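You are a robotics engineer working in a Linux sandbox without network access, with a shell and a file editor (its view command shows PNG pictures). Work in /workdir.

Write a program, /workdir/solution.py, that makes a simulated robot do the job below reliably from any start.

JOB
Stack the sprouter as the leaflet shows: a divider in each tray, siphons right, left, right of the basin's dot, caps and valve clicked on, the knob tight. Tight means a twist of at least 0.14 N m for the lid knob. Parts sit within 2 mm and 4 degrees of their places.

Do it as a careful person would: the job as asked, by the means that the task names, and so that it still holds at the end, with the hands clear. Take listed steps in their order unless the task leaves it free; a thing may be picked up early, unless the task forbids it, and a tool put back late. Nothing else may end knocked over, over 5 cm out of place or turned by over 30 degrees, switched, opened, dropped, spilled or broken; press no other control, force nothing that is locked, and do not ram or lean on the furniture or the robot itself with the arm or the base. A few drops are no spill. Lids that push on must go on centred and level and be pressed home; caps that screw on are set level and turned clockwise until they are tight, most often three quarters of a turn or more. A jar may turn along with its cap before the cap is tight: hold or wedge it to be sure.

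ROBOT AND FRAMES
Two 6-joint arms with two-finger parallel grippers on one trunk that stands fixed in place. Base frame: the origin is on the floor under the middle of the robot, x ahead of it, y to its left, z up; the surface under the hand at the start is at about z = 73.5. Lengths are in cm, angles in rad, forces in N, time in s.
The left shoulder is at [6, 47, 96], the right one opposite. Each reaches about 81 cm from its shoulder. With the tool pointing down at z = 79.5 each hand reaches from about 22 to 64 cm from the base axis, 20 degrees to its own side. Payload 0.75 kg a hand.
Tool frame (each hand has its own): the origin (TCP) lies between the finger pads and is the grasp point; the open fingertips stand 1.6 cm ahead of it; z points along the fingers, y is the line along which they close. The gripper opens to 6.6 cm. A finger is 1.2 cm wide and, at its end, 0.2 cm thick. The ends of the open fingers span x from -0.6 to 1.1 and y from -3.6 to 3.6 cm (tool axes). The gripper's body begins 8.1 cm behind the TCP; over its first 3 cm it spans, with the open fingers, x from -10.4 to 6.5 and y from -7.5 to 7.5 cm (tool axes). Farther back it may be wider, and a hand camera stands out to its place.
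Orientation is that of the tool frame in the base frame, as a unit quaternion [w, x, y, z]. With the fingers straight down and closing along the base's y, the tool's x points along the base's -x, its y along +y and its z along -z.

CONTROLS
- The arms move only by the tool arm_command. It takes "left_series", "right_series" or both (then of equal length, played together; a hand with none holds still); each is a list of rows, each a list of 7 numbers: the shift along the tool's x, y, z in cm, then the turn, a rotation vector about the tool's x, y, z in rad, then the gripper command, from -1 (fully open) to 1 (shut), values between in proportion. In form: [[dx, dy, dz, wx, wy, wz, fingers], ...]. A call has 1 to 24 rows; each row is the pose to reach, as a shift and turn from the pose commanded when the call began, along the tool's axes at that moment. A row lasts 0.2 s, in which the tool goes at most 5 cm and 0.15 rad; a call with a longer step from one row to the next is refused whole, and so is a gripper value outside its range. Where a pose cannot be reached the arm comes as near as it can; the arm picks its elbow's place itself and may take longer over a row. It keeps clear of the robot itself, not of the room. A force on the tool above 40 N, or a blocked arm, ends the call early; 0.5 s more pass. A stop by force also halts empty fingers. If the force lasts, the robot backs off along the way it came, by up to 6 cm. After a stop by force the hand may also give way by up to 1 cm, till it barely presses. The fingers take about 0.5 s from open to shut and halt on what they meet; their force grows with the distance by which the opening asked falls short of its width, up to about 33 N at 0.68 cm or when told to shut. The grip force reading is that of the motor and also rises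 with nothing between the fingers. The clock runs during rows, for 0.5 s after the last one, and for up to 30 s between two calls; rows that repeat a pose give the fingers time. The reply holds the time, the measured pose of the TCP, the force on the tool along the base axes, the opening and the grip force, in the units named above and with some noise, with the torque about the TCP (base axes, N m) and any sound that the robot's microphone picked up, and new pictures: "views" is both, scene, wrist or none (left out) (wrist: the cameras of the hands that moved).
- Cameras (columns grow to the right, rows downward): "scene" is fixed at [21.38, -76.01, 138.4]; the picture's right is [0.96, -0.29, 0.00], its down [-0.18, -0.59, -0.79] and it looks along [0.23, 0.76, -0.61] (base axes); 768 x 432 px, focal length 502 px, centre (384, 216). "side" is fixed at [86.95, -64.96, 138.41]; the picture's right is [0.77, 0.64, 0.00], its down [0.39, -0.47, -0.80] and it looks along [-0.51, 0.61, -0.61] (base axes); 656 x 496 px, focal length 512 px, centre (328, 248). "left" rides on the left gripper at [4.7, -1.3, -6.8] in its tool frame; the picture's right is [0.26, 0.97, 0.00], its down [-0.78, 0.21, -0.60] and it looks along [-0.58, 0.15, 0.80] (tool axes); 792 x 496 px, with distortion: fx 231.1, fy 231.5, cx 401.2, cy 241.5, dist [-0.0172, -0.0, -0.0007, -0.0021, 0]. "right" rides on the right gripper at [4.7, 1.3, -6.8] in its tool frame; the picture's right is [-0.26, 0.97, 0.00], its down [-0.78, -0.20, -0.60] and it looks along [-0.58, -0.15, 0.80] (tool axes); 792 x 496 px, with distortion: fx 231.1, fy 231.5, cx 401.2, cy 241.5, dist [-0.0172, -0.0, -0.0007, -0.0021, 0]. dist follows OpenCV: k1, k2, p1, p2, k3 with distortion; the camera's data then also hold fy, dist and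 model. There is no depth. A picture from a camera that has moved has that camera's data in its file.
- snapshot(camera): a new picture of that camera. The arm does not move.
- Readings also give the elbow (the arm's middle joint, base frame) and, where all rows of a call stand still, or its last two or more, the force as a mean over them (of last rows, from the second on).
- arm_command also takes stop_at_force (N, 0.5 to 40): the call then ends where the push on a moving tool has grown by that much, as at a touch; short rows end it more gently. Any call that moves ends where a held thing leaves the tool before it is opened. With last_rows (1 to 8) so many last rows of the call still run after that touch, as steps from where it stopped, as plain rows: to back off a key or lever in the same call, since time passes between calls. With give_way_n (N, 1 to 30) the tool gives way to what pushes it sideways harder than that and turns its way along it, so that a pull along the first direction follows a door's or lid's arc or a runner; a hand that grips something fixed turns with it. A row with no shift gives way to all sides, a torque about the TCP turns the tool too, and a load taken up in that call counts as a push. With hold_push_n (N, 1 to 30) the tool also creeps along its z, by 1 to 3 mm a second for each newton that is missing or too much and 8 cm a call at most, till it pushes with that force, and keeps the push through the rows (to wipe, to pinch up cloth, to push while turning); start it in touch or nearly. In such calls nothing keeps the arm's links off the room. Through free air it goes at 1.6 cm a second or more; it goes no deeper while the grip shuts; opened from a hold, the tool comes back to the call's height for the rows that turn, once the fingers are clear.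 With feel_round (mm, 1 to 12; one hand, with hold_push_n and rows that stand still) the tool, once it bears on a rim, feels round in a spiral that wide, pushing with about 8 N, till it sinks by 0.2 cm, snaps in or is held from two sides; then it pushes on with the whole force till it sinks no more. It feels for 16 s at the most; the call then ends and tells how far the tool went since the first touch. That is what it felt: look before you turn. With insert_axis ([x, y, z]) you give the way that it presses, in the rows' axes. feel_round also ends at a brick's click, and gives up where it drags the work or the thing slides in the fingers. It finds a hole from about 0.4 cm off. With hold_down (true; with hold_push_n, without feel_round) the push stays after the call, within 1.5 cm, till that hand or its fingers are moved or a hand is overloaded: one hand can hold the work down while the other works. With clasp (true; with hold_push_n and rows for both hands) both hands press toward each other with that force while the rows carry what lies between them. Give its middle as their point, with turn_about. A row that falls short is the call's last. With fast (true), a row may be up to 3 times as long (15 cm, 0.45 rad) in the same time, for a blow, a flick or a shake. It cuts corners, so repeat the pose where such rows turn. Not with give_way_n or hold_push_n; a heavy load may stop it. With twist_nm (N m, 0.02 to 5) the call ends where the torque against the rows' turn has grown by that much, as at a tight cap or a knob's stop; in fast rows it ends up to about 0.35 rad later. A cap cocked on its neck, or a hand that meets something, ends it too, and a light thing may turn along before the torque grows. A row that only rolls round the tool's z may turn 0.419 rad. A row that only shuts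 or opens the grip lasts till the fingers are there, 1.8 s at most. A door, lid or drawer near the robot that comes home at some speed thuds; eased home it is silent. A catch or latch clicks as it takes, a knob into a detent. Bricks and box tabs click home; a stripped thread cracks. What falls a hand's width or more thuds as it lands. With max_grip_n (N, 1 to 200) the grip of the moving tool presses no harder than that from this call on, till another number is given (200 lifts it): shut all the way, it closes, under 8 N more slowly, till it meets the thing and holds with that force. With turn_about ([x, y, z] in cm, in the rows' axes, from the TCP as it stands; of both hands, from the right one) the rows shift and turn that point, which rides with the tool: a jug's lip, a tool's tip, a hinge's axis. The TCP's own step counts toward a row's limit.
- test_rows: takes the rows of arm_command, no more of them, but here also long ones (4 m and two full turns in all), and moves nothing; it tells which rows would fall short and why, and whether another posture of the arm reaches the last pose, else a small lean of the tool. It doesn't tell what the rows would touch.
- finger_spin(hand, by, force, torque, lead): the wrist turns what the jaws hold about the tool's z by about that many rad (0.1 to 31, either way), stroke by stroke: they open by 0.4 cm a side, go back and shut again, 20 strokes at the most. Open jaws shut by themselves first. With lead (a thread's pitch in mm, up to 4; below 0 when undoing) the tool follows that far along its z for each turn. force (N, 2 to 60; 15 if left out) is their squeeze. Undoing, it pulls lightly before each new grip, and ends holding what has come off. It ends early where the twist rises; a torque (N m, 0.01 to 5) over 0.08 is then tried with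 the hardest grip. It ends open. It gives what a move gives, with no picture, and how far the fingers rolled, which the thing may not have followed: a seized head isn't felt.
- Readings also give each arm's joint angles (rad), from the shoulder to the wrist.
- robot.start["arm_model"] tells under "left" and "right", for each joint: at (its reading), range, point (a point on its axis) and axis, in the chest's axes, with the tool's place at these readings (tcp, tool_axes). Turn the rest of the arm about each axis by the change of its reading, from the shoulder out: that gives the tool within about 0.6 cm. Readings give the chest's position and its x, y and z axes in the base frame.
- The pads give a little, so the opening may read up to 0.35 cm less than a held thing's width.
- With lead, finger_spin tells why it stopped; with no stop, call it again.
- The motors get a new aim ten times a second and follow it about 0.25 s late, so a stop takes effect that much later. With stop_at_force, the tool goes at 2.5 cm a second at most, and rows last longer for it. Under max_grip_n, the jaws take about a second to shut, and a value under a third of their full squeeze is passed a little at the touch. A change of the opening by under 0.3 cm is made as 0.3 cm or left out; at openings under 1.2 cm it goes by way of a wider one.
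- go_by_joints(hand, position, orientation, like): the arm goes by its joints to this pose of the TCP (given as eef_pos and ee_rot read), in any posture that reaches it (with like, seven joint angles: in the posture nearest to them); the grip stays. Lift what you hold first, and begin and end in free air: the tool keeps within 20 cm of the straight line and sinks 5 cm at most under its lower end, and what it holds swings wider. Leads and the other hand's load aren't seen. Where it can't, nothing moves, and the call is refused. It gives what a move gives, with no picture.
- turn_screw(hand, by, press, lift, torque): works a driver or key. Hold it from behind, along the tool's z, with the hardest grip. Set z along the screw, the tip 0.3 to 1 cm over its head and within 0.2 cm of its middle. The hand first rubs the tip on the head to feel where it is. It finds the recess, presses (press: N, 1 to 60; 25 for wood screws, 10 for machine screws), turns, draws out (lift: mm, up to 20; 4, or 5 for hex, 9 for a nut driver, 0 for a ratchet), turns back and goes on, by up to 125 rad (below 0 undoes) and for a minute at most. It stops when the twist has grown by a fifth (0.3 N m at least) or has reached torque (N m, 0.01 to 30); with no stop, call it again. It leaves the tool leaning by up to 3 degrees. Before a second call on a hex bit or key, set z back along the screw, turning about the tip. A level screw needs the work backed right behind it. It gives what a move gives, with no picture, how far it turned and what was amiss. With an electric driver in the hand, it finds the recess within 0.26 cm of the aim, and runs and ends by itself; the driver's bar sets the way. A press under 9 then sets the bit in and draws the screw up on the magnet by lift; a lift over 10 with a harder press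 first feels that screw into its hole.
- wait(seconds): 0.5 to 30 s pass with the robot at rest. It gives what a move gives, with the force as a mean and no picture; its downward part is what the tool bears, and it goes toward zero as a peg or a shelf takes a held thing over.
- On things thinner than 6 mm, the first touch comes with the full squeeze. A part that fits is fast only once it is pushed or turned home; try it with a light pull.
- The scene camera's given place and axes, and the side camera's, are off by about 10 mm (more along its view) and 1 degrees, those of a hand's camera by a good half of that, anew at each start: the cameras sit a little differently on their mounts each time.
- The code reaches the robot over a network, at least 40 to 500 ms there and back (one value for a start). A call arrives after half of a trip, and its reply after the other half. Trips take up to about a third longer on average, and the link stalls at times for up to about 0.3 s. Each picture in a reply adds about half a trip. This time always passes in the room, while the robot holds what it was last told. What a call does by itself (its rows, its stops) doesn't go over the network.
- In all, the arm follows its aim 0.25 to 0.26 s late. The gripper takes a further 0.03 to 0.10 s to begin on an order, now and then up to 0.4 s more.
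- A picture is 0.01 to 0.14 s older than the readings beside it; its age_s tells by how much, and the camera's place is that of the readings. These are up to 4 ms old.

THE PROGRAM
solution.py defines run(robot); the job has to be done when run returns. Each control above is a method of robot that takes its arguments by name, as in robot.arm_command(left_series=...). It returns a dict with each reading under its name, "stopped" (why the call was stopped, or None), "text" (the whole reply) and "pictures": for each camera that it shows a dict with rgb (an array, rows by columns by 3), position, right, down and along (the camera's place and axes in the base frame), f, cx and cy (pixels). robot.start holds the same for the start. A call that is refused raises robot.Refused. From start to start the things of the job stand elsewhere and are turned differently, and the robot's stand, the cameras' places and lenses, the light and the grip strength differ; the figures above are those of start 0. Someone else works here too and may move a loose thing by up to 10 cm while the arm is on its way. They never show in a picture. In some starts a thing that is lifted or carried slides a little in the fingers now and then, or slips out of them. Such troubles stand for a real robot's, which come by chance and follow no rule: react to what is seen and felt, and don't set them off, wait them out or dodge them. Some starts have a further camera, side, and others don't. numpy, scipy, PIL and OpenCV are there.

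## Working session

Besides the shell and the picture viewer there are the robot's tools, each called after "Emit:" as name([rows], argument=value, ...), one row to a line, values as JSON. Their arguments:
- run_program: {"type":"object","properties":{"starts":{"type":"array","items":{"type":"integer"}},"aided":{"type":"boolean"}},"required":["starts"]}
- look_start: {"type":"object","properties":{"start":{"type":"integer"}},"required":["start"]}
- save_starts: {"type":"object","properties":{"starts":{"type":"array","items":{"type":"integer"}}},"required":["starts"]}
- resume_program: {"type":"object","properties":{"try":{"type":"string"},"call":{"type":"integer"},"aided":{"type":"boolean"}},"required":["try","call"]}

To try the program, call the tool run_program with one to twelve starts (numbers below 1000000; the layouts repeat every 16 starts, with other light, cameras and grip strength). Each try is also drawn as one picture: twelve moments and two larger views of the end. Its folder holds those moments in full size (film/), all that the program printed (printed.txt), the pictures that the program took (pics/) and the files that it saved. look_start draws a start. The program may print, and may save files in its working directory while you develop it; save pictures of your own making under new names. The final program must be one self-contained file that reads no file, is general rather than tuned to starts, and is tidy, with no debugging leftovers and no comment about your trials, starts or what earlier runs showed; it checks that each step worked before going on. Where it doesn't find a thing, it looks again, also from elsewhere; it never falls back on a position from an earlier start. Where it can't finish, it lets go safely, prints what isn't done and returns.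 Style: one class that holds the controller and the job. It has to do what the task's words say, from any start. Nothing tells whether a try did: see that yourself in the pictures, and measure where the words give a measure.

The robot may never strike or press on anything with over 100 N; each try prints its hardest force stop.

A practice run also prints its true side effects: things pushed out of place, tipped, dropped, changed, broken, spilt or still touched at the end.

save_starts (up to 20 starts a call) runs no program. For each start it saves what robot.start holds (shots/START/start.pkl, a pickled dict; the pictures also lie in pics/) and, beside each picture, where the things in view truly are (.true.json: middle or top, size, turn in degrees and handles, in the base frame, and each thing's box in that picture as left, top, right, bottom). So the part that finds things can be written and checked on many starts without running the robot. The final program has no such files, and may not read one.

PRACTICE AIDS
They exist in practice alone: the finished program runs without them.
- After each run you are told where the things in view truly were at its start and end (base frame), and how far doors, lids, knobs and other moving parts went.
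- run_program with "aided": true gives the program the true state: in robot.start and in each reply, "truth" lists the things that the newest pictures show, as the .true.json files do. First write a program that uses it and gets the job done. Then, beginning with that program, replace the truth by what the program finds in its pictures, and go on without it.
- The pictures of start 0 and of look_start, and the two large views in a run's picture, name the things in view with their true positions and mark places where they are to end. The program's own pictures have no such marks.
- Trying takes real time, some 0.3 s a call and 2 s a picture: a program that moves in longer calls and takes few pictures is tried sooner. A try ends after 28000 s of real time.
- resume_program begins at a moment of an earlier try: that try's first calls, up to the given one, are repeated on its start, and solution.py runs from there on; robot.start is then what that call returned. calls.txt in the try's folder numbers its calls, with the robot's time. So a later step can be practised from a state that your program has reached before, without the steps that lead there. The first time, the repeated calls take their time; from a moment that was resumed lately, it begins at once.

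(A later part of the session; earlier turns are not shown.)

```bash
cd /workdir && cat src/e_move.py src/f_plan.py src/g_start.py
```

```text
    # ---- Moving ----

    def note(self, reply):
        """Takes over the readings of a reply."""
        self.reply = reply
        self.heard += ''.join(line for line in reply['text'].splitlines() if line.startswith('heard'))
        for hand in HANDS:
            w, x, y, z = reply[hand + '_ee_rot']
            self.read[hand] = frame(reply[hand + '_eef_pos'], Rotation.from_quat([x, y, z, w]).as_matrix())
        return reply

    def pose(self, hand):
        return self.true_pose(hand, self.read[hand])

    def joints(self, hand):
        return joints_for(hand, self.read[hand])

    def opening(self, hand):
        return self.reply[hand + '_grip_width']

    def view(self, hand):
        """The picture of the last move."""
        return self.make_view(hand, self.reply['pictures'][hand], self.read[hand], self.opening(hand))

    def joints_at(self, hand, pose, exact=True):
        """The joint readings at which the tool really is at a pose, or None where it is too far."""
        stand, offsets, sag, wrist = self.errors[hand].reshape(4, 6)
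        joints = joints_for(hand, frame(SHOULDER[hand]) @ inv(pose_of(stand)) @ frame(-SHOULDER[hand])
                            @ pose @ inv(pose_of(wrist)))
        if joints is None:
            return None
        result = joints - offsets
        for _ in range(2 * exact):
            result = joints - offsets - sag * weight_torques(hand, result)
        return result

    def strain(self, hand, pose):
        return strain_of(self.joints_at(hand, pose, False))

    def jump(self, hand, aim):
        """Goes to a commanded pose by the joints, after which the commanded pose is known."""
        x, y, z, w = Rotation.from_matrix(aim[:3, :3]).as_quat()
        self.note(self.robot.go_by_joints(hand=hand, position=aim[:3, 3].tolist(), orientation=[w, x, y, z]))
        self.aim[hand] = aim
        self.adrift.discard(hand)

    def command(self, hand, aims, look=False, **options):
        """Sends commanded poses as rows."""
        while aims:
            chunk, aims = aims[:20], aims[20:]
            rows = [[*step_of(inv(self.aim[hand]) @ aim).tolist(), self.grip[hand]] for aim in chunk]
            views = 'wrist' if look and not aims else 'none'
            self.note(self.robot.arm_command(**{hand + '_series': rows}, views=views, **options))
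            self.aim[hand] = chunk[-1]
            if self.reply['stopped']:
                self.lose_aim(hand)
                break
        return self.reply

    def lose_aim(self, hand):
        """Notes that the robot has taken the measured pose for the commanded one."""
        self.aim[hand] = self.read[hand]
        self.adrift.add(hand)

    def aim_for(self, hand, joints, ways, push=0.):
        """The aims with which the joints come to rest at these angles, after moving these ways."""
        weight, friction = self.extra_lag[hand]
        return joints - lag_of(hand, joints, ways, push) - weight - ways * friction

    def steer(self, hand, legs, **options):
        """Takes the joints' aims through legs, each an end and a pace in cm a row."""
        last, aims = joints_for(hand, self.aim[hand]), [self.aim[hand]]
        for index, (end, pace) in enumerate(legs, 1):
            for count in range(1, 200):
                shares = 1 - (1 - np.arange(1, count + 1) / count) ** (1.5 if index == len(legs) else 1)
                leg = [tool_pose(hand, last + (end - last) * share) for share in shares]
                steps = np.array([step_of(inv(a) @ b) for a, b in zip(aims[-1:] + leg, leg)])
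                if norm(steps[:, :3], axis=1).max() < pace and norm(steps[:, 3:], axis=1).max() < min(.145, pace / 12):
                    break
            aims, last = aims + leg, end
        self.command(hand, aims[1:] + aims[-1:], **options)

    def drive(self, hand, *goals, pace=4.5, free=True, **options):
        """Takes the joints through goals, allowing for their lag, and learns that lag in free air.

        Each leg begins by taking up the friction; a joint that is to stay rests in the middle of it.
        """
        joints, legs = self.joints(hand), []
        for goal in goals:
            ways = np.sign(goal - joints) * (abs(goal - joints) > LEAST_MOVE)
            far, goal = abs(goal - joints) > .01, np.where(ways, goal, joints)
            legs += [(self.aim_for(hand, joints, ways), 4.5), (self.aim_for(hand, goal, ways), pace)]
            joints = goal
        self.steer(hand, legs, **options)
        if self.reply['stopped']:
            raise Mishap('the arm was stopped')
        if free and hand not in self.adrift:
            miss = np.clip(self.joints(hand) - joints, -.012, .012) * far * [.08, .2, .1, .1, .12, .1]
            self.extra_lag[hand] += [miss, miss * ways]

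    def move(self, hand, *poses, **options):
        """Takes the tool through true poses."""
        goals = [self.joints_at(hand, pose) for pose in poses]
        if any(goal is None for goal in goals):
            raise Mishap('a pose is out of reach')
        self.drive(hand, *goals, **options)

    def rise(self, hand, height, **options):
        start = self.pose(hand)
        self.move(hand, self.lifted(hand, start, start[2, 3] + height), pace=1.2, **options)

    def pitched(self, hand, pose, height):
        """The pose that the shoulder alone raises by a height."""
        joints = self.joints_at(hand, pose)
        if joints is None:
            raise Mishap('a pose is out of reach')
        return self.true_pose(hand, None, joints=joints - PITCH * height / norm(pose[:2, 3] - SHOULDER[hand][:2]))

    def fine_joints(self, hand, pose, point):
        """The joints that bring a point of the tool, and its heading, to a pose, with waist and elbow kept still."""
        joints, used = self.joints(hand), PITCH + WRIST > 0
        for _ in range(4):
            now = self.true_pose(hand, None, joints=joints)
            miss = np.r_[carried(pose, point) - carried(now, point), turn_of(pose @ inv(now))[2]]
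            rolls = [link[2, axis] for link, axis in zip(link_poses(hand, joints), AXES)]
            joints[used] += np.linalg.solve(np.vstack([jacobian(hand, joints, carried(now, point)), rolls])[:, used], miss)
        return joints

    def trim(self, hand, pose, point):
        """Sets the wrist so that the shoulder alone brings a point of the tool to its place at a pose."""
        for effort in range(4):
            change = (self.fine_joints(hand, pose, point) - self.joints(hand)) * WRIST
            change *= abs(change) > [1, 1, 1, .003, .003, .007]
            if not change.any():
                break
            self.drive(hand, self.joints(hand) + change + .0012 * effort * np.sign(change), pace=1)

    def push(self, hand, force):
        """Presses straight down from where the tool bears on something."""
        self.steer(hand, [(self.aim_for(hand, self.joints(hand), PITCH, force), .5)] * 2)

    def set_fingers(self, hand, opening):
        self.grip[hand] = 1 - 2 * opening / FULL_OPENING
        self.command(hand, [self.aim[hand]] * 3)

    # ---- Keeping clear ----

    def ground_under(self, points):
        return self.table + sampled(self.ground, (points[:, 1::-1] - PLAN[0, 0, ::-1]) / CELL)

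    def gap(self, hand, pose, opening, spared=()):
        """How far the hand at this pose, and what it holds, stay from the ground and the other parts."""
        points, held = hand_points(round(opening, 1)), self.held[hand]
        if held and held not in spared:
            sides = [np.linspace(-size / 2, size / 2, 2 + int(size / 1.5)) for size in KINDS[held.kind].size]
            points = np.vstack([points, carried(held.in_hand, block(*sides))])
        body, grazing, points = points[:, 2] < -6.2, .5 * (points[:, 2] > .7), carried(pose, points)
        others = [part for part in self.parts if part is not held and part not in spared]
        return min(gap_between(points[~body], others), gap_between(points[body], others) - .6,
                   (points[:, 2] - self.ground_under(points) + grazing - .3 * body).min())

    def lifted(self, hand, pose, height):
        """The pose raised to a height, and drawn in towards the shoulder as far as the reach demands."""
        pose = raised(pose, max(0, height - pose[2, 3]))
        inward = frame(unit((SHOULDER[hand] - pose[:3, 3] + 20 * pose[:3, 2]) * [1, 1, 0]))
        for _ in range(20):
            joints = self.joints_at(hand, pose, False)
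            if joints is not None and joints[2] > WORKING[2, 0]:
                break
            pose = inward @ pose
        return pose

    def way_is_clear(self, hand, way, margin):
        joints = [self.joints_at(hand, pose, False) for pose in way]
        for a, b in zip(joints, joints[1:]):
            count = 2 + int(abs(b - a) @ [50, 50, 40, 25, 25, 12] / 4)
            if any(self.gap(hand, self.true_pose(hand, None, joints=between), self.opening(hand)) < margin
                   for between in np.linspace(a, b, count)[1:]):
                return False
        return True

    def travel(self, hand, goal, **options):
        """Goes to a pose by the lowest way that is clear: straight, or up, across and down."""
        if hand in self.adrift:
            self.jump(hand, self.aim[hand])
        start = self.pose(hand)
        margin = min(2, *(self.gap(hand, pose, self.opening(hand)) - .4 for pose in (start, goal)))
        low = max(start[2, 3], goal[2, 3])
        ways = [[start, goal]] + [[start, self.lifted(hand, start, height), self.lifted(hand, goal, height), goal]
                                  for height in np.arange(low, max(low + 6, self.table + 40), 3)]
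        for way in ways:
            if self.way_is_clear(hand, way, margin):
                self.move(hand, *way[1:], pace=3.5 if self.held[hand] else 4.7, **options)
                return
        raise Mishap('no clear way')

    # ---- Measuring ----

    def look(self, hand, pose):
        self.travel(hand, pose, look=True)
        return self.view(hand)

    def blank(self, hand):
        """A view that tells what the fingers and their load will leave clear."""
        blank = Record(**vars(self.latest[hand]))
        blank.opening, blank.load = FULL_OPENING * (1 - self.grip[hand]) / 2, self.load(hand)
        if self.held[hand]:
            blank.opening = self.opening(hand)
        self.place_view(blank)
        return blank

    def seen_share(self, blank, pose, points):
        """How much of the outline of these points the camera would see with the tool at a pose."""
        points = outline(carried(inv(pose @ self.mount[blank.hand]), points), 24)[0]
        return (sampled(blank.clear, pixels(blank.lens, points), cv2.BORDER_CONSTANT) * (points[:, 2] > 2)).mean()

    def viewpoints(self, hand, part, near):
        """Two tool poses close to near that show much of a part, from different sides."""
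        steps = np.arange(-3, 4) * (5 if KINDS[part.kind].size[1] > 5 else 2.5)
        blank, points, options = self.blank(hand), carried(part.pose, KINDS[part.kind].edges[0][0]), []
        tips = [(np.eye(4), 1)]
        if self.held[hand] and self.held[hand].kind in TIERS:
            tips += [(spun(angle, axis), .6) for angle in (.35, -.35) for axis in (0, 1)]
        for shift, (tip, ease) in product(block(steps, steps, [4, 7, 10, 14]), tips):
            pose = frame(shift) @ near @ tip
            ray = (pose @ self.mount[hand])[:3, 3] - part.pose[:3, 3]
            worth = ease * self.seen_share(blank, pose, points) ** 3 * unit(ray)[2] / (norm(ray) + 5) / (norm(shift) + 25)
            options.append((worth, unit(ray), pose))
        chosen = []
        for _, ray, pose in sorted(options, key=first, reverse=True):
            if (all(ray @ other < np.cos(22 * DEG) for _, other in chosen) and self.strain(hand, pose) < 9
                    and self.gap(hand, pose, blank.opening) > 2):
                chosen.append((pose, ray))
            if len(chosen) == 2:
                break
        return sorted((pose for pose, _ in chosen), key=lambda pose: -norm(pose[:3, 3] - near[:3, 3]))

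    def peek(self, hand, points, cameras):
        """A list with one picture of the points, from the best of these places for the camera, or an empty one."""
        blank, joints, options = self.blank(hand), self.joints(hand), []
        for (rank, camera), yaw, lean in product(enumerate(cameras), np.arange(0, 360, 30) * DEG, (0, .35, .7)):
            pose = leaning((0, 0, 0), yaw, lean, heading(camera - SHOULDER[hand]))
            pose = frame(camera - (pose @ self.mount[hand])[:3, 3]) @ pose
            strain = self.strain(hand, pose)
            if strain < 9:
                effort = abs(self.joints_at(hand, pose, False) - joints).sum()
                options.append((3 * rank + effort + strain - 60 * self.seen_share(blank, pose, points), pose))
        poses = (pose for _, pose in sorted(options, key=first) if self.gap(hand, pose, blank.opening) > 1.5)
        return [self.look(hand, pose) for pose in islice(poses, 1)]

    def refine(self, kind, pose, views, shift=.4, tilt=.03):
        """Fits a part near a pose; one that rests about level is set level."""
        found = self.rate(kind, pose, views, [shift, shift, shift / 2, tilt, tilt, shift / (3 if kind in ROUND else 8)])
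        place, axis = found.pose[:3, 3], found.pose[:3, 2]
        if kind in ROUND and not .2 < abs(axis[2]) < .98:
            pose = along(place, unit(axis * [1, 1, 0]) if abs(axis[2]) < .5 else UP * np.sign(axis[2]))
        elif tilt_of(found.pose) < 1.2 * DEG or kind == 'divider' and abs(found.pose[2, 1]) < .02 and axis[2] > .98:
            pose = frame(place) @ spun(heading(found.pose[:3, 1]) - np.pi / 2)
        else:
            return found
        return self.rate(kind, pose, views, [.15, .15, .15, .001, .001, .03], search=False)

    def orient(self, part, views):
        """Turns a part's frame so that it fits the basin's dot, a tray's post, or a round part's hole."""
        def contrast(pose, spot, around, facing):
            values = []
            for view in views:
                if unit(view.camera[:3, 3] - carried(pose, spot[0])) @ pose[:3, :3] @ facing > .35:
                    colour = 'light' if part.kind in ROUND else 'white'
                    inner, outer = (self.shown(view, colour, carried(pose, points)) for points in (spot, around))
                    if len(inner) == len(spot) and len(outer) > 1:
                        values.append(np.log((inner.mean() + 10) / (np.median(outer) + 10)))
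            return values

        if part.kind in ROUND:
            end = -KINDS[part.kind].size[2] / 2
            spot, around = rings((.12, end))[::4], rings((.63 if part.kind == 'cap' else .78, end))[::4]
            poses = [along(part.pose[:3, 3], sign * part.pose[:3, 2]) for sign in (1, -1)]
            darkness = [contrast(pose, spot, around, -UP) for pose in poses]
            merits = [-np.mean(values) if values else HOLE for values in darkness]
        elif part.kind in ('basin', 'tray'):
            poses = [part.pose @ spun(quarter * np.pi / 2) for quarter in range(4)]
            if part.kind == 'basin':
                spot = block([-.15, .15], [-6.3], [-.15, .15])
                merits = [max(contrast(pose, spot, block([-2, -1.5, 1.5, 2], [-6.3], [0]), [0, -1, 0]), default=0)
                          for pose in poses]
            else:
                spot = block([SIPHON], [0], [-.4, -.1, .2])
                merits = [-np.median(contrast(pose, spot, block([1, 3], [-2, 2], [-1]), UP) or 0) for pose in poses]
        else:
            return True
        part.pose = poses[np.argmax(merits)]
        self.last_merits = merits
        return max(merits) - sorted(merits)[-2] > .1

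    # ---- Planning ----

    @staticmethod
    def grasps(kind, hand, leans):
        """The ways to hold a part: the tool's pose in the part's frame, the opening to come with, and a cost."""
        def hold(point, yaw, lean, depth):
            return frame(point) @ spun(yaw * DEG) @ spun(lean * DEG, 1) @ DOWN @ frame((-TIP, 0, depth - FINGER[0][0]))

        size = KINDS[kind].size
        if kind in BOXES:
            wall, flip = KINDS[kind].solids[0][0], 180 * (hand == 'left')
            return [Record(pose=spun(side * np.pi / 2) @ hold((offset, wall, size[2] / 2 - 1), flip, lean, .9),
                           opening=2.8, cost=(lean / 20) ** 2 + abs(offset) / 3)
                    for side, offset, lean in product(range(4), (0, 2, -2), leans)
                    if kind != 'tray' or offset or side % 2]
        if kind == 'divider':
            return [Record(pose=hold((0, offset, .3), yaw, lean, .7), opening=1.6, cost=(lean / 20) ** 2 + abs(offset) / 2)
                    for yaw, offset, lean in product((90, 270), (0, 1.5, -1.5), leans)]
        if kind == 'lid':
            return [Record(pose=hold((0, 0, .1), yaw, lean, .6), opening=3.8, cost=(lean / 20) ** 2)
                    for yaw, lean in product(range(0, 360, 30), leans)]
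        if 0 in leans:
            height = {'cap': .3, 'valve': .6, 'knob': .7}[kind]
            return [Record(pose=hold((0, 0, height), 0, lean, .6), opening=size[0] + 1.8, cost=(lean / 20) ** 2)
                    for lean in leans]
        return [Record(pose=hold((0, 0, 0), yaw, sign * lean, size[0] / 2 - .5), opening=size[0] + 1.8,
                       cost=((lean - leans[0]) / 20) ** 2)
                for (yaw, sign), lean in product(((0, 1), (180, -1)), leans)]

    def plan(self, part, goals, leans=LEANS, hands=HANDS):
        """The easiest hand, grasp and goal with which the part can be both taken and set down, or None."""
        def easiest(poses):
            tools = [(pose @ grasp.pose, pose) for pose in poses]
            options = [(self.strain(hand, raised(tool, 4)), tool, pose) for tool, pose in tools if tool[2, 2] < -.55]
            for cost, tool, pose in sorted(options, key=first):
                if cost + self.strain(hand, tool) < np.inf and all(
                        self.gap(hand, raised(tool, height), grasp.opening, [part]) > .2 for height in (0, 2)):
                    return cost, pose
            return np.inf, None

        starts = turns(part.pose, 12) if part.kind in ROUND and abs(part.pose[2, 2]) > .7 else [part.pose]
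        options = [(grasp.cost, hand, grasp) for hand in hands for grasp in self.grasps(part.kind, hand, leans)]
        best, least = None, np.inf
        for cost, hand, grasp in sorted(options, key=first):
            if cost < least:
                taking, start = easiest(starts)
                setting, goal = easiest(goals) if cost + taking / 2 < least else (np.inf, None)
                if cost + taking / 2 + setting < least:
                    best, least = Record(hand=hand, grasp=grasp, start=start, goal=goal), cost + taking / 2 + setting
        return best

    # ---- Getting to know the robot and the table ----

    def park(self, hand):
        self.travel(hand, leaning((28, 45 * SIDE[hand], 102)))

    def survey(self, hand):
        """Pictures of the hand's half of the table."""
        views = []
        for x, y, lean in SURVEY:
            self.move(hand, leaning((x, y * SIDE[hand], 102), -15 * DEG * SIDE[hand], lean * DEG), look=True)
            views.append(self.view(hand))
        return views

    def circle(self, hand, target):
        """Pictures of a place from all round, in varied postures."""
        views = []
        for x, y, z, aside, roll in CIRCLE:
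            place = target + [x, y * SIDE[hand], z]
            ray, options = unit(target - place), []
            for column, angle in product((aside, -aside, .9, -.9), np.arange(0, 2 * np.pi, .1)):
                towards = Rotation.align_vectors([ray], [unit(np.array([column, -.55, 1]))])[0].as_matrix()
                pose = frame(place, rot(ray * angle) @ towards) @ inv(self.mount[hand])
                joints, points = self.joints_at(hand, pose, False), carried(pose, hand_points(FULL_OPENING))
                if strain_of(joints) < 9 and abs(joints[3]) < 1.3 and (points[:, 2] > target[2] + 8).all() and (
                        points[:, 0] < target[0] + 13).all():
                    options.append((abs(joints[5] + SIDE[hand] * roll) + .3 * (column != aside), pose))
            if options:
                self.move(hand, min(options, key=first)[1], look=True)
                views.append(self.view(hand))
        return views

    def calibrate(self):
        """Finds the cameras' places and the arms' errors from the fingers and from pictures of the basin."""
        views, rough = [], [1.5, 1.5, 1, .04, .04, .08]
        for hand in HANDS:
            self.jump(hand, leaning((28, 45 * SIDE[hand], 102)))
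        for hand in HANDS:
            own = self.survey(hand)
            self.park(hand)
            self.balance(hand, own)
            self.find_mount(hand, own)
            views += own
        for view in views:
            self.place_view(view)
        basin = max(self.hints('basin', views, self.table + 2, 3),
                    key=lambda pose: sum(view.sighting.support - .5 for view in views if self.sight(view, pose, rough)))
        for hand in HANDS:
            views += self.circle(hand, basin[:3, 3])
            self.park(hand)
        for spread in (rough, [.5, .5, .5, .02, .02, .02], [.3, .3, .3, .02, .02, .02]):
            for view in views:
                self.sight(view, basin, spread)
            basin = self.adjust_arms(views, basin)
        self.table = basin[2, 3] - 2
        return basin, views

    def take_stock(self, basin, views):
        """Finds the ground and all the parts."""
        self.map_ground(views)
        self.parts = [Record(kind='basin', pose=basin, sought=False)]
        for kind, count in COUNTS.items():
            if kind != 'basin':
                self.parts += self.find(kind, views, count, self.parts)
        for part in self.parts:
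            self.orient(part, self.views_on(part.pose[:3, 3], views, len(views) if part.kind == 'basin' else 6))
        self.map_obstacles()
        for kind, count in COUNTS.items():
            self.lost += [Record(kind=kind, pose=frame((45, 0, 0))) for _ in range(count - len(self.loose(kind)))]
        self.parts += self.lost
```

```bash
cd /workdir && cat src/h_handle.py src/i_job.py
```

```text
    # ---- Finding parts again ----

    def use(self, hand):
        """Gets the other arm out of the way, and opens the empty fingers."""
        other = HANDS[hand == 'left']
        if abs(self.read[other][1, 3]) < 40 or self.read[other][2, 3] < 97:
            self.park(other)
        if not self.held[hand]:
            self.grip[hand] = -1.

    @staticmethod
    def nearest_hand(place):
        return min(HANDS, key=lambda hand: norm(place[:2] - SHOULDER[hand][:2]))

    def top_tier(self):
        return [part for part in self.stack if part.kind in TIERS][-1]

    def place_part(self, part, pose):
        """Notes where a part is; the stack moves as one."""
        shift = pose @ inv(part.pose)
        for member in self.stack if part in self.stack else [part]:
            member.pose = shift @ member.pose

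    def miss(self, part):
        """The mishap of a part that has to be searched for."""
        self.lost.append(part)
        return Mishap(f'the {part.kind} is not where it was')

    def confirm(self, part, views, **options):
        """Takes a part's pose from views that have to show it near its noted place."""
        found = self.refine(part.kind, part.pose, views, **options) if views else None
        if not views or found.seen < .2 or found.support < KINDS[part.kind].crisp * (.45 if part.sought else .7):
            raise self.miss(part)
        self.place_part(part, found.pose)

    def locate(self, hand, part, near):
        """Measures a part from two sides, close to a tool pose."""
        views = [self.look(hand, pose) for pose in self.viewpoints(hand, part, near)]
        self.confirm(part, views)
        return views

    def recognise(self, part, views):
        """Looks for a lost part in the views: at its noted place, on the ground, and in or on the stack."""
        size = KINDS[part.kind].size
        others = [other for other in self.parts if other not in self.lost and other not in self.stack]
        fits = [self.refine(part.kind, part.pose, views, .8, .08)] if part.pose[2, 3] > self.table else []
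        if part in self.stack:
            fits += self.find(part.kind, views, 1, others, part.pose[2, 3] - size[2] / 2)
        else:
            fits += self.find(part.kind, views, 1, others + self.stack)
        if self.stack and part not in self.stack:
            tier = self.top_tier()
            level = tier.pose[2, 3] + (KINDS[tier.kind].size[2] / 2 - .7) * (1 if part.kind in TIERS else -1)
            fits += [found for found in self.find(part.kind, views, 1, [], level)
                     if norm(found.pose[:2, 3] - tier.pose[:2, 3]) < 6 and not any(
                         norm(found.pose[:3, 3] - member.pose[:3, 3]) < 1 for member in self.stack)]
        best = max(fits, key=lambda found: found.score, default=None)
        if not best or best.score < .55 * KINDS[part.kind].crisp:
            return False
        ways = turns(best.pose, 4 if part.kind in TIERS else 1)
        self.place_part(part, max(ways, key=lambda pose: pose[:3, 0] @ part.pose[:3, 0]))
        if part.kind != 'basin' and part not in self.stack:
            self.orient(part, self.views_on(part.pose[:3, 3], views, 6))
        return True

    def search(self, part):
        """Looks for a lost part from above, first round its last place, then all over the table."""
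        last, views = part.pose[:3, 3] * [1, 1, 0], []
        for place in [last, *sorted(SWEEP, key=lambda place: norm(place - last))]:
            hand, place = self.nearest_hand(place), place + self.table * UP
            self.use(hand)
            inward = heading(SHOULDER[hand] - place)
            for turn in (-1.3, 0, 1.3):
                cameras = [place + carried(spun(inward + turn), (out, 0, up)) for out, up in ((9, 25), (15, 28), (22, 30))]
                views += self.peek(hand, place + rings((11, 1)), cameras)
            if views and self.recognise(part, views[-9:]):
                part.sought = True
                self.lost = [other for other in self.lost if other is not part]
                return
        raise Mishap(f'the {part.kind} was not found')

    # ---- Handling ----

    def surround(self, part, plan):
        """Brings the open fingers round a part, with a last look on the way."""
        hand, grasp, part.pose = plan.hand, plan.grasp, plan.start
        self.grip[hand] = 1 - 2 * grasp.opening / FULL_OPENING
        self.travel(hand, raised(part.pose @ grasp.pose, 5))
        self.move(hand, raised(part.pose @ grasp.pose, 2.6), pace=1, look=True)
        self.confirm(part, [self.view(hand)], shift=.25, tilt=.01)
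        if norm(part.pose[:3, 3] - plan.start[:3, 3]) > .5:
            raise Mishap(f'the {part.kind} has moved')
        part.pose = plan.start
        goal = part.pose @ grasp.pose
        self.move(hand, goal, pace=1)
        if self.pose(hand)[2, 3] > goal[2, 3] + .3:
            self.move(hand, raised(goal, -.15), pace=1, free=False)
        if self.pose(hand)[2, 3] > goal[2, 3] + .6:
            raise self.miss(part)
        self.trim(hand, raised(goal, self.pose(hand)[2, 3] - goal[2, 3]), np.array([TIP, 0, 1]))

    def take(self, part, goals, leans=LEANS):
        """Measures and grips a part so that it can be brought to one of the goals."""
        plan = self.plan(part, goals, leans)
        if plan:
            self.use(plan.hand)
            views = self.locate(plan.hand, part, plan.start @ plan.grasp.pose)
            if part.kind == 'tray' or part.kind in ROUND and abs(part.pose[2, 2]) > .7:
                self.orient(part, views)
            plan = self.plan(part, goals, leans, [plan.hand])
        if not plan:
            raise Mishap(f'no way to take the {part.kind}')
        self.surround(part, plan)
        self.set_fingers(plan.hand, 0)
        if self.opening(plan.hand) < .1:
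            raise self.miss(part)
        # The pads centre the part and square it up, but for the turn of the lid about its stud.
        off = step_of(inv(self.pose(plan.hand)) @ part.pose @ plan.grasp.pose) * [1, 0, 1, 0, 1, part.kind == 'lid']
        part.in_hand, part.width = pose_of(off) @ inv(plan.grasp.pose), self.opening(plan.hand)
        self.held[plan.hand] = part
        return plan

    def lift(self, hand):
        self.rise(hand, 4, look=True)
        self.check_hold(hand)

    def check_grip(self, hand):
        """Makes sure that the part is still between the fingers."""
        part = self.held[hand]
        if self.opening(hand) < max(.1, part.width - .5):
            part.pose, self.held[hand] = self.pose(hand) @ part.in_hand, None
            raise self.miss(part)

    def check_hold(self, hand):
        """Measures, in the last move's picture, how the part sits between the fingers."""
        self.check_grip(hand)
        part, view = self.held[hand], self.view(hand)
        view.load = None
        self.place_view(view)
        if part.kind in ROUND:
            view.clear |= np.uint8(cv2.dilate(self.layer(view, KINDS[part.kind].colour, True), np.ones((9, 9))))
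        fits = [self.fit(part.kind, raised(view.tool @ part.in_hand, -slip), [view],
                         [.15, .003, .2, .001, .03, .01 if part.kind == 'lid' else .001], axes=view.tool[:3, :3])
                for slip in (0, .6)]
        found = self.last_hold = max(fits, key=lambda found: found.support)
        if found.support > .5 * KINDS[part.kind].crisp:
            part.in_hand = inv(view.tool) @ found.pose

    def let_go(self, hand):
        """Eases the arm, opens the fingers and draws them off."""
        part = self.held[hand]
        self.drive(hand, self.joints(hand), free=False)
        part.pose, self.held[hand] = self.pose(hand) @ part.in_hand, None
        self.set_fingers(hand, self.opening(hand) + 1.2)
        self.rise(hand, 5, free=False)

    def set_down(self, hand, goal):
        """Sets the held part down at a pose on the ground."""
        part = self.held[hand]
        self.travel(hand, raised(goal, 3) @ inv(part.in_hand), look=True)
        self.check_hold(hand)
        self.move(hand, raised(goal, 1) @ inv(part.in_hand), pace=1)
        self.move(hand, raised(goal, -.4) @ inv(part.in_hand), pace=1, free=False)
        self.let_go(hand)
        part.pose = frame(part.pose[:3, 3] * [1, 1, 0] + goal[2, 3] * UP, goal[:3, :3])

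    # ---- Making room ----

    def free_places(self, kind, spared, margin):
        """Level poses on even ground where a part of this kind has room."""
        size = KINDS[kind].size
        taken = np.uint8(self.top < 1) | np.uint8(self.ground > 1.01)
        taken |= np.uint8(cv2.morphologyEx(self.ground, cv2.MORPH_GRADIENT, np.ones((2, 2))) > .5)
        for part in self.parts:
            if part not in spared:
                cells = (carried(part.pose, corners(part.kind))[:, 1::-1] - PLAN[0, 0, ::-1]) / CELL
                cv2.fillConvexPoly(taken, cv2.convexHull(cells.round().astype(np.int32)), 1)
        offsets = np.arange(-30, 31) * CELL
        grid, poses = block(offsets, offsets, [0]).reshape(61, 61, 3), []
        for yaw in np.array([0] if kind in ROUND else [0, -8, 8, -16, 16]) * DEG:
            kernel = np.uint8((abs(carried(spun(-yaw), grid)[..., :2]) < size[1] / 2 + margin).all(2))
            free = cv2.dilate(taken, kernel, borderValue=1)[::2, ::2] == 0
            poses += [frame((*place, self.table + ground + size[2] / 2)) @ spun(yaw)
                      for place, ground in zip(PLAN[::2, ::2][free], self.ground[::2, ::2][free])]
        return poses

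    def places_for(self, part, keep_off):
        """A few free places near a part, in easy reach and well away from the places to keep off."""
        def cost(pose):
            reach = min(norm(pose[:2, 3] - shoulder[:2]) for shoulder in SHOULDER.values())
            crowding = max(0, ROOM - norm(keep_off - pose[:2, 3], axis=1).min())
            return norm(pose[:2, 3] - part.pose[:2, 3]) + 2 * max(0, abs(reach - 42) - 7) + 20 * crowding

        places = []
        for pose in sorted(self.free_places(part.kind, [part], 2.5 if part.kind in ROUND else 1), key=cost):
            if len(places) < 5 and all(norm(pose[:2, 3] - other[:2, 3]) > 4 for other in places):
                places.append(pose)
        return places

    def tell_ends(self, part):
        """Looks at both ends of a round part that lies, to tell which is open."""
        hand, views = self.nearest_hand(part.pose[:3, 3]), []
        self.use(hand)
        for end in (1, -1):
            cameras = [part.pose[:3, 3] + height * (UP + end * part.pose[:3, 2]) for height in (11, 14, 17)]
            views += self.peek(hand, carried(part.pose, 1.5 * corners(part.kind)), cameras)
        self.confirm(part, views)
        self.orient(part, views)

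    def set_aside(self, part, keep_off):
        """Stands a part upright on a free place; a round one is turned over, a quarter at a time."""
        size = KINDS[part.kind].size
        for _ in range(4):
            hand, places = self.nearest_hand(part.pose[:3, 3]), self.places_for(part, keep_off)
            upright = [pose for place in places for pose in turns(place, 12 if part.kind in ROUND else 4)]
            lying = [along(pose[:3, 3] - (size[2] - size[0]) / 2 * UP, pose[:3, 0]) for pose in upright]
            lying = [pose for pose in lying if part.kind in ROUND and any(
                self.strain(hand, pose @ grasp.pose) < 1 for grasp in self.grasps(part.kind, hand, (45,)))]
            if abs(part.pose[2, 2]) < .7:
                self.tell_ends(part)
                ways = [(upright, (45, 41, 49)), (lying, (90, 70, 110))]
            else:
                ways = [(upright, LEANS)] if part.pose[2, 2] > 0 else [(lying, (135, 131, 139))]
            goals, leans = next((way for way in ways[:-1] if self.plan(part, *way)), ways[-1])
            plan = self.take(part, goals, leans)
            self.lift(plan.hand)
            self.set_down(plan.hand, plan.goal)
            if goals is upright:
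                return
        raise Mishap(f'the {part.kind} is not upright')

    # ---- The job ----

    def loose(self, *kinds):
        return [part for part in self.parts if part.kind in kinds and part not in self.stack]

    def way_for(self, basin, spot):
        """The freest way on which to slide the basin to a spot, and the parts that stand in it."""
        shift, turn = spot[:3, 3] - basin.pose[:3, 3], turn_of(spot @ inv(basin.pose))[2]
        sides = np.linspace(-7, 7, 15)
        footprint, options = block(sides, sides, [-1.5, -.5]), []
        for across, round_ in product((1, 2, 4), (1, .5, 3)):
            way = [frame(shift * [share, share ** across, 0]) @ basin.pose @ spun(turn * share ** round_)
                   for share in np.linspace(0, 1, 9)[1:]]
            points = np.vstack([carried(pose, footprint) for pose in way])
            blockers = [part for part in self.parts if part is not basin and gap_between(points, [part]) < .3]
            options.append(((self.ground_under(points) - self.table).sum() + 10 * len(blockers), way, blockers))
        return min(options, key=first)[1:]

    def slide_basin(self):
        """Draws the heavy basin along the table to where both arms can work over it."""
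        basin, = self.loose('basin')
        spots = [pose for pose in self.free_places('basin', self.loose('basin', 'lid', *ROUND), 1) if pose[2, 3] < self.table + 2.5]
        spot = min(spots, key=lambda pose: max(norm(pose[:2, 3] - shoulder[:2]) for shoulder in SHOULDER.values()))
        spot = max(turns(spot, 4), key=lambda pose: pose[:3, 0] @ basin.pose[:3, 0])
        way, blockers = self.way_for(basin, spot)
        for part in blockers:
            self.set_aside(part, np.array([pose[:2, 3] for pose in way]))
        hand = self.take(basin, [spot]).hand
        way = [raised(pose, .2) @ inv(basin.in_hand) for pose in self.way_for(basin, spot)[0]]
        try:
            self.move(hand, *way, pace=1.5, free=False)
        finally:
            self.let_go(hand)
        self.use(hand)
        basin.pose = frame(basin.pose[:3, 3] * [1, 1, 0] + spot[2, 3] * UP) @ spun(heading(basin.pose[:3, 0]))
        self.locate(hand, basin, way[-1])
        if norm(basin.pose[:2, 3] - spot[:2, 3]) > 1.2:
            raise Mishap('the basin did not get to its spot')
        self.stack.append(basin)

    def lay_out(self):
        """Stands the round parts upright and clear of the stack."""
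        spot = self.stack[0].pose[None, :2, 3]
        for part in self.loose(*ROUND):
            if part.pose[2, 2] < .9 or part.kind != 'cap' and 6 < norm(spot - part.pose[:2, 3]) < ROOM - 3:
                self.set_aside(part, spot)

    def height_over(self, hand, goal):
        return (self.pose(hand) @ self.held[hand].in_hand)[2, 3] - goal[2, 3]

    def hover(self, hand, base, relative):
        """Holds the part just over its place on a tier, and measures both there."""
        part = self.held[hand]
        views = self.locate(hand, base, base.pose @ relative @ inv(part.in_hand))
        self.check_hold(hand)
        entry = raised(base.pose @ relative, ENTRY[part.kind]) @ inv(part.in_hand)
        self.travel(hand, self.pitched(hand, entry, 4))
        self.move(hand, self.pitched(hand, entry, 1.4), pace=1, look=True)
        self.check_hold(hand)
        if part.kind not in TIERS:
            self.confirm(base, [views[-1], self.view(hand)], shift=.1, tilt=.005)

    def enter(self, hand, goal):
        """Lowers the part from its hover into or onto its place, and tells whether it went in."""
        part = self.held[hand]
        height, size = ENTRY[part.kind], KINDS[part.kind].size[2]
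        entry, foot = raised(goal, height) @ inv(part.in_hand), carried(part.in_hand, (0, 0, -size / 2))
        self.trim(hand, entry, foot)
        below = self.fine_joints(hand, raised(entry, -1.3), foot)
        self.drive(hand, np.where(PITCH, below, self.joints(hand)), pace=1, free=False)
        if self.height_over(hand, goal) < height - .65 and part.kind == 'divider':
            self.drive(hand, self.fine_joints(hand, raised(goal, -.7) @ inv(part.in_hand), foot), pace=1, free=False)
        return self.height_over(hand, goal) < min(height / 2, .4)

    def click(self, hand):
        """Presses the held part harder and harder till it is heard to snap on."""
        for force in (10, 16, 22, 28, 33):
            if 'snap' not in self.heard:
                self.push(hand, force)
        return 'snap' in self.heard

    def insert(self, hand, base, relative):
        """Puts the held part in its place on a tier; where it does not go in, it is measured and tried anew."""
        kind, self.heard = self.held[hand].kind, ''
        for probe in PROBES:
            self.hover(hand, base, relative)
            if self.enter(hand, frame(probe) @ base.pose @ relative) and (kind not in CLICKING or self.click(hand)):
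                return
            if 'snap' in self.heard:
                return
            self.rise(hand, ENTRY[kind] + 3, free=False)
        raise Mishap(f'the {kind} does not go in')

    def check_seat(self, hand, part, base, relative):
        """Makes sure that a part that was let go sits in its place on a tier."""
        near = self.pose(hand)
        self.use(hand)
        part.pose = base.pose @ relative
        views = self.locate(hand, part, raised(near, -5))
        if part.kind not in TIERS:
            self.confirm(base, views, shift=.2, tilt=.01)
        goal = base.pose @ relative
        if part.kind in ROUND:
            off = (part.pose[:3, 3] - goal[:3, 3])[None]
        else:
            off = carried(inv(goal) @ part.pose, corners(part.kind)) - corners(part.kind)
        self.last_off = off
        if off[:, 2].max() > .3 or abs(off[:, 0]).max() > .35 or abs(off[:, 1]).max() > .35:
            raise Mishap(f'the {part.kind} does not sit in its place')

    def add(self, kind, place, side):
        """Brings the next part to the stack."""
        self.lay_out()
        base = self.top_tier()
        goals = turns(base.pose @ frame(place), 12 if kind in ROUND else 2 if kind == 'divider' else 4)
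        if side:
            goals = [max(goals, key=lambda pose: side * pose[:3, 0] @ self.stack[0].pose[:3, 0])]
        part = min(self.loose(kind), key=lambda part: norm(part.pose[:2, 3] - base.pose[:2, 3]))
        plan = self.take(part, goals)
        relative = inv(base.pose) @ plan.goal
        self.lift(plan.hand)
        self.insert(plan.hand, base, relative)
        self.let_go(plan.hand)
        if kind not in CLICKING:
            self.check_seat(plan.hand, part, base, relative)
        part.pose = base.pose @ relative
        self.stack.append(part)

    def recover(self):
        """After a mishap: draws the hands up, puts back what they hold, and finds what was lost."""
        for hand in HANDS:
            if self.held[hand]:
                self.check_grip(hand)
                self.set_down(hand, self.held[hand].pose)
            elif self.gap(hand, self.pose(hand), self.opening(hand)) < 1.5:
                self.set_fingers(hand, min(FULL_OPENING, self.opening(hand) + .6))
                self.rise(hand, 5, free=False)
        while self.lost:
            self.search(self.lost[0])

    def persist(self, step, *arguments):
        """Does a step, and after a mishap does it again."""
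        for _ in range(TRIES):
            try:
                self.recover()
                return step(*arguments)
            except (Mishap, self.robot.Refused) as mishap:
                print('Mishap:', mishap)
        raise Mishap('a step failed again and again')
```

```bash
cd /workdir && cat dev/harness.py exp/x.py exp/e8.py dev/x.sh dev/build.sh
```

```text
import pickle, glob, time
np.set_printoptions(precision=2, suppress=True, linewidth=200)
NAME={'sprouter basin':'basin','seed tray':'tray','water tank':'tank','sprouter lid':'lid','tray divider':'divider','siphon cap':'cap','drip valve':'valve','lid knob':'knob'}
class Proxy:
    def __init__(s,r,n=0): s.r=r; s.n=n; s.start=r.start; s.Refused=r.Refused; s.log=[]
    def __getattr__(s,k):
        f=getattr(s.r,k)
        def g(**a):
            s.n+=1; o=f(**a); s.log.append((s.n,k,{x:y for x,y in a.items() if 'series' not in x},{x:y for x,y in o.items() if x not in('pictures','truth')})); return o
        return g
class Pk(pickle.Pickler):
    def reducer_override(s,o):
        import types
        return (types.SimpleNamespace,(),dict(vars(o))) if isinstance(o,Record) else NotImplemented
class Un(pickle.Unpickler):
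    def find_class(s,m,n): return Record if n=='SimpleNamespace' else super().find_class(m,n)
def dump(o,f): Pk(open(f,'wb')).dump(o)
def load(f): return Un(open(f,'rb')).load()
def slim(v):
    d=dict(vars(v)); d['layers']={}; d['clear']=None; d['rgb']=cv2.imencode('.png',v.rgb)[1] if v.rgb.ndim==3 else v.rgb; return Record(**d)
def fat(S,v):
    v=Record(**vars(v)); v.rgb=cv2.imdecode(v.rgb,1); S.place_view(v); return v
def save(S,name):
    d={k:v for k,v in vars(S).items() if k not in('robot','reply','latest','views')}
    d['latest']={h:slim(v) for h,v in S.latest.items()}
    key=f"{S.reply['clock']}_{S.reply['left_eef_pos'][0]}_{S.reply['right_eef_pos'][1]}"
    dump((S.robot.n,d),f'ck_{name}_{S.robot.n}_{key}.pkl')
def resume(cls,robot):
    st=robot.start
    S=cls(Proxy(robot))
    if st['clock']==0: return S,False
    fs=sorted(glob.glob(f"/workdir/runs/*/ck_*_{st['left_eef_pos'][0]}_{st['right_eef_pos'][1]}.pkl"))
    if not fs:
        def miss(f):
            c,a,b=map(float,f[:-4].split('_')[-3:]); return abs(c-st['clock'])*.05+abs(a-st['left_eef_pos'][0])+abs(b-st['right_eef_pos'][1])
        fs=[min(glob.glob('/workdir/runs/*/ck_*.pkl'),key=miss)]; print('nearest checkpoint',fs,st['clock'])
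    S.robot.n,d=load(fs[-1]); vars(S).update(d); S.latest={h:fat(S,v) for h,v in S.latest.items()}
    return S,True
def f6(a,b): return ' '.join(f'{x:g}' for x in six(a,b)+0.)
def six(a,b):
    return np.r_[(a[:3,3]-b[:3,3])*10,turn_of(a[:3,:3]@b[:3,:3].T)/DEG].round(1)
MOVES=[]; DBG=open('dbg.txt','w')
class X(Sprouter):
    def p(s,*a): print(getattr(s.robot,'n',0),*a,file=DBG,flush=True)
    def drive(s,h,*G,**k):
        q0=s.joints(h); a0=joints_for(h,s.aim[h])
        try: super().drive(h,*G,**k)
        finally: MOVES.append((s.robot.n,h,q0,a0,G[-1],joints_for(h,s.aim[h]),s.joints(h),0,six(s.pose(h),s.true_pose(h,None,joints=G[-1])),s.held[h] and s.held[h].kind))
    def view(s,h):
        v=super().view(h); v.n=s.robot.n; v.truth=s.reply.get('truth'); s.views.append(v); return v
    def note(s,r):
        super().note(r)
        t=' | '.join(l for l in r['text'].split('\n') if l and not l.startswith(('left_','right_','chest','clock','left j','right j','stops so far'))) if hasattr(s,'views') else ''
        if t: s.p('  >',t.replace('; the commanded pose is now the measured one','').replace(' tool went since the first touch','')[:400])
        return r
    def refine(s,kind,pose,views,*a,**k):
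        f=super().refine(kind,pose,views,*a,**k)
        for v in views: v.items=[(kind,f.pose)]
        d=six(f.pose,pose)
        if kind in ROUND: d=np.r_[d[:3],round(np.arccos(min(1,abs(f.pose[:3,2]@pose[:3,2])))/DEG,1)]
        s.p(f'  fit {kind}/{len(views)} {f.support:.2f} seen {f.seen:.1f}:',' '.join(f'{x:g}' for x in d+0.)); return f
    def orient(s,part,views):
        a=part.pose; r=super().orient(part,views)
        if part.kind not in('tank','lid','divider') and (s.stack or len(views)<3): s.p('  orient',part.kind,r,np.round(getattr(s,'last_merits',0),2),'turned',round(norm(turn_of(a@inv(part.pose)))/DEG))
        return r
    def check_hold(s,h):
        part=s.held[h]; a=part.in_hand; super().check_hold(h); f=s.last_hold; del s.last_hold; s.views[-1].items=[(part.kind,f.pose)]
        s.p(f'  hold w {s.opening(h)} {f.support:.2f} seen {f.seen:.1f}:',f6(inv(s.views[-1].tool)@f.pose,a))
    def surround(s,part,plan):
        T=plan.start@plan.grasp.pose; s.p('GRAB',part.kind,plan.hand,part.pose[:3,3].round(1),'lean',round(np.arccos(-T[2,2])/DEG),'to',plan.goal[:3,3].round(1)); super().surround(part,plan); s.p('  miss',f6(s.pose(plan.hand),T))
    def true_near(s,kind,pose):
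        T=[t for t in s.views[-1].truth or [] if NAME.get(t['name'])==kind]
        return min(T,key=lambda t:norm(t['centre']-pose[:3,3])) if T else None
    def hover(s,h,base,rel):
        super().hover(h,base,rel); part=s.held[h]; P=s.pose(h)@part.in_hand; a,b=s.true_near(part.kind,P),s.true_near(base.kind,base.pose)
        if a and b: s.p('  est-true',((P[:3,3]-base.pose[:3,3]-a['centre']+b['centre'])*10).round(1),'base',b['centre'],b['yaw'],b['tilt'])
    def enter(s,h,goal):
        part=s.held[h]; n=s.robot.n; s.p('  hover',f6(s.pose(h)@part.in_hand,goal)); r=super().enter(h,goal); s.p('  in',r,f6(s.pose(h)@part.in_hand,goal),'F',s.reply[h+'_force']); return r
    def push(s,h,F):
        a=s.pose(h); super().push(h,F); s.p('  push',F,f6(s.pose(h),a),'F',s.reply[h+'_force'])
    def check_seat(s,h,part,base,rel):
        s.last_off=None
        try: super().check_seat(h,part,base,rel)
        finally:
            a,b=s.true_near(part.kind,part.pose),s.true_near(base.kind,base.pose)
            if s.last_off is not None: s.p('  SEAT',part.kind,(abs(s.last_off[:,:2]).max(0)*10).round(1),(s.last_off[:,2].max()*10).round(1),*([(np.array(a['centre'])-b['centre']).round(1),a['yaw']-b['yaw'],a['tilt']] if a and b else []))
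    def recognise(s,part,views):
        r=super().recognise(part,views); s.p('SEARCH',part.kind,r,part.pose[:3,3].round(1),part.pose[:3,2].round(2),[(t['centre'],t['tilt']) for t in views[-1].truth or [] if NAME.get(t['name'])==part.kind]); vars(s).pop('last_fits',0); return r
    def persist(s,step,*a):
        def logged(*a):
            try: return step(*a)
            except Exception as e: s.p('MISHAP',repr(e)); raise
        return super().persist(logged,*a)
def done(S):
    dump([slim(v) for v in S.views],'views.pkl'); dump((S.robot.log,S.mount,S.errors,S.gains),'log.pkl'); dump(MOVES,'moves.pkl')
def run(robot):
    S,res=resume(X,robot); S.views=[]
    try: job(S)
    except Exception:
        import traceback; S.p(traceback.format_exc()[-900:]); print('failed')
    finally: done(S)
def job(S):
    if not S.parts:
        S.take_stock(*S.calibrate()); del S.last_fits; save(S,'stock'); S.p('table',S.table,len(S.parts),'lost',[p.kind for p in S.lost])
    if not S.stack:
        S.persist(S.slide_basin); save(S,'basin')
    for step in STEPS[len(S.stack)-1:]:
        S.persist(S.add,*step); save(S,step[0]+str(len(S.stack)))
    knob=S.stack[-1]; plan=S.plan(knob,turns(knob.pose,12),(0,)); h=plan.hand
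    S.use(h); S.locate(h,knob,plan.start@plan.grasp.pose); plan=S.plan(knob,turns(knob.pose,12),(0,),[h]); plan.grasp.pose=plan.grasp.pose@frame((TIP-.1,0,0))
    S.surround(knob,plan); save(S,'around')
    opt=[dict(lead=2),dict(lead=1),{}][int(S.table*1000)%3]; S.p('OPT',opt)
    for k in range(4):
        r=S.note(S.robot.finger_spin(hand=h,by=6.3,force=15,torque=.2,**opt)); S.lose_aim(h); S.p('  spin',r['clock'],f6(S.pose(h),plan.start@plan.grasp.pose),S.joints(h),r[h+'_force'],r[h+'_moment'],S.opening(h))
        S.note(S.robot.snapshot(camera=h)); S.view(h); S.p('  truth',[(t['name'][-5:],t['centre'],t['yaw'],t['tilt']) for t in S.views[-1].truth or [] if t['name'] in('lid knob','sprouter lid')])
        if r['stopped']: break
    S.set_fingers(h,5); S.rise(h,6); S.park(h)
#!/bin/sh
cd /workdir; cat exp/x.py exp/$1.py > /tmp/e.py; dev/build.sh /tmp/e.py
#!/bin/sh
cd /workdir; if [ -n "$1" ]; then cat src/*.py dev/harness.py $1 > solution.py; else cat src/*.py fin/z_run.py > solution.py; fi; python3 -m py_compile solution.py && wc -l solution.py
```

Emit:
run_program(starts=[0,2,5,9,13,15], aided=true)

```text
start 0: the simulator could not run this start; take another

start 2: the simulator could not run this start; take another

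start 5: the simulator could not run this start; take another

start 9: the program ran to its end; ended at 1614 s after 617 calls; force stops 0; side effects: spr knob is still touched; picture: runs/015_start9/film.png
truly, at the start (base frame, cm): sprouter basin middle [48.7, 5.0, 75.5], turned -72.0 degrees; seed tray middle [36.6, 25.8, 76.3], turned -95.0 degrees; tray divider middle [53.5, -31.4, 75.6], turned -76.0 degrees; seed tray middle [34.7, 43.7, 76.3], turned 179.0 degrees; tray divider middle [54.3, -34.8, 75.6], turned -76.0 degrees; seed tray middle [51.5, 24.6, 76.3], turned -95.0 degrees; tray divider middle [55.1, -38.2, 75.6], turned -76.0 degrees; water tank middle [56.3, 47.2, 76.6], turned 22.0 degrees; sprouter lid middle [48.8, -13.0, 75.9], turned 41.0 degrees; siphon cap middle [37.7, -20.5, 75.3], turned 6.0 degrees; siphon cap middle [33.7, -23.5, 75.3], turned 35.0 degrees; siphon cap middle [40.8, -32.1, 75.3], turned 53.0 degrees; drip valve middle [26.5, -21.4, 74.5], turned -162.0 degrees; lid knob middle [32.4, -30.1, 75.9], turned 77.0 degrees; sprouter parts board middle [46.3, -29.5, 74.4], turned -76.0 degrees; sprouter parts board middle [44.7, 32.5, 74.0], turned -95.0 degrees
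truly, at the end (base frame, cm): sprouter basin middle [34.1, 0.4, 75.5], turned -87.0 degrees; seed tray middle [34.1, 0.4, 78.8], turned -87.0 degrees; tray divider middle [34.2, 0.4, 78.7], turned 93.0 degrees; seed tray middle [34.2, 0.4, 85.0], turned -87.0 degrees; tray divider middle [34.2, 0.4, 81.8], turned 93.0 degrees; seed tray middle [34.2, 0.4, 81.9], turned 93.0 degrees; tray divider middle [34.3, 0.4, 84.9], turned -87.0 degrees; water tank middle [34.3, 0.3, 88.6], turned -87.0 degrees; sprouter lid middle [34.3, 0.5, 92.3], turned 1.0 degrees; siphon cap middle [34.3, -2.4, 78.6], turned 82.0 degrees; siphon cap middle [34.0, 3.2, 81.7], turned -115.0 degrees; siphon cap middle [34.4, -2.4, 84.8], turned -46.0 degrees; drip valve middle [34.3, 0.3, 88.3], turned -69.0 degrees; lid knob middle [34.3, 0.4, 94.7], turned 153.0 degrees; sprouter parts board middle [44.7, 32.5, 74.0], turned -95.0 degrees; sprouter parts board middle [46.4, -29.5, 74.4], turned -76.0 degrees
Mishap: the cap is not where it was
Mishap: the divider does not sit in its place
Mishap: the divider does not sit in its place
Mishap: the divider does not sit in its place
Mishap: the divider is not where it was
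failed

start 13: the simulator could not run this start; take another

start 15: the simulator could not run this start; take another
```

```bash
cd /workdir; ls runs | grep 015; df -h /workdir /tmp | cat; free -m; du -sh runs; for s in 0 2 5 13 15; do ls runs/015_start$s 2>/dev/null | head -20; done
```

```text
015_start0
015_start13
015_start15
015_start2
015_start5
015_start9
Filesystem      Size  Used Avail Use% Mounted on
/dev/vda        252G  3.3G   78G   5% /
/dev/vda        252G  3.3G   78G   5% /
               total        used        free      shared  buff/cache   available
Mem:            3984         348        3589          13         269        3636
Swap:              0           0           0
1.8G	runs
ck_basin_91_230.8_37.91_-45.11.pkl
ck_cap3_260_677.5_27.87_-4.08.pkl
ck_cap6_373_931.9_27.95_1.71.pkl
ck_cap9_450_1109.1_28.14_-4.05.pkl
ck_divider10_472_1158.9_28.12_-0.85.pkl
ck_divider4_327_815.5_27.87_-0.61.pkl
ck_divider7_394_980.5_27.96_-0.81.pkl
ck_lid13_544_1328.4_33.12_-45.44.pkl
ck_stock_40_113.1_27.84_-45.02.pkl
ck_tank11_493_1213.2_28.11_-45.43.pkl
ck_tray2_231_610.5_33.43_-45.27.pkl
ck_tray5_348_868.8_33.06_-45.45.pkl
ck_tray8_422_1042.0_38.0_-45.41.pkl
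ck_valve12_519_1273.3_28.07_-1.41.pkl
dbg.txt
pics
printed.txt
solution.py
ck_basin_54_149.2_27.88_-5.58.pkl
ck_cap3_155_367.9_28.34_-3.51.pkl
ck_cap6_222_530.4_28.48_1.72.pkl
ck_divider4_175_412.4_28.34_-0.25.pkl
ck_stock_39_111.5_27.9_-45.02.pkl
ck_tray2_134_323.1_28.34_-0.89.pkl
ck_tray5_198_466.6_43.36_-44.71.pkl
dbg.txt
pics
printed.txt
solution.py
ck_basin_54_149.5_27.73_-6.62.pkl
ck_cap3_155_383.5_27.12_-4.04.pkl
ck_divider4_181_437.4_27.15_-0.73.pkl
ck_stock_39_110.0_27.73_-45.06.pkl
ck_tray2_132_331.8_33.67_-45.2.pkl
ck_tray5_205_496.0_33.49_-45.16.pkl
dbg.txt
pics
printed.txt
solution.py
ck_basin_55_161.9_32.82_-45.06.pkl
ck_stock_38_118.4_27.73_-44.97.pkl
dbg.txt
pics
printed.txt
solution.py
ck_basin_55_151.1_32.68_-45.15.pkl
ck_stock_41_115.8_27.86_-45.06.pkl
dbg.txt
pics
printed.txt
solution.py
```

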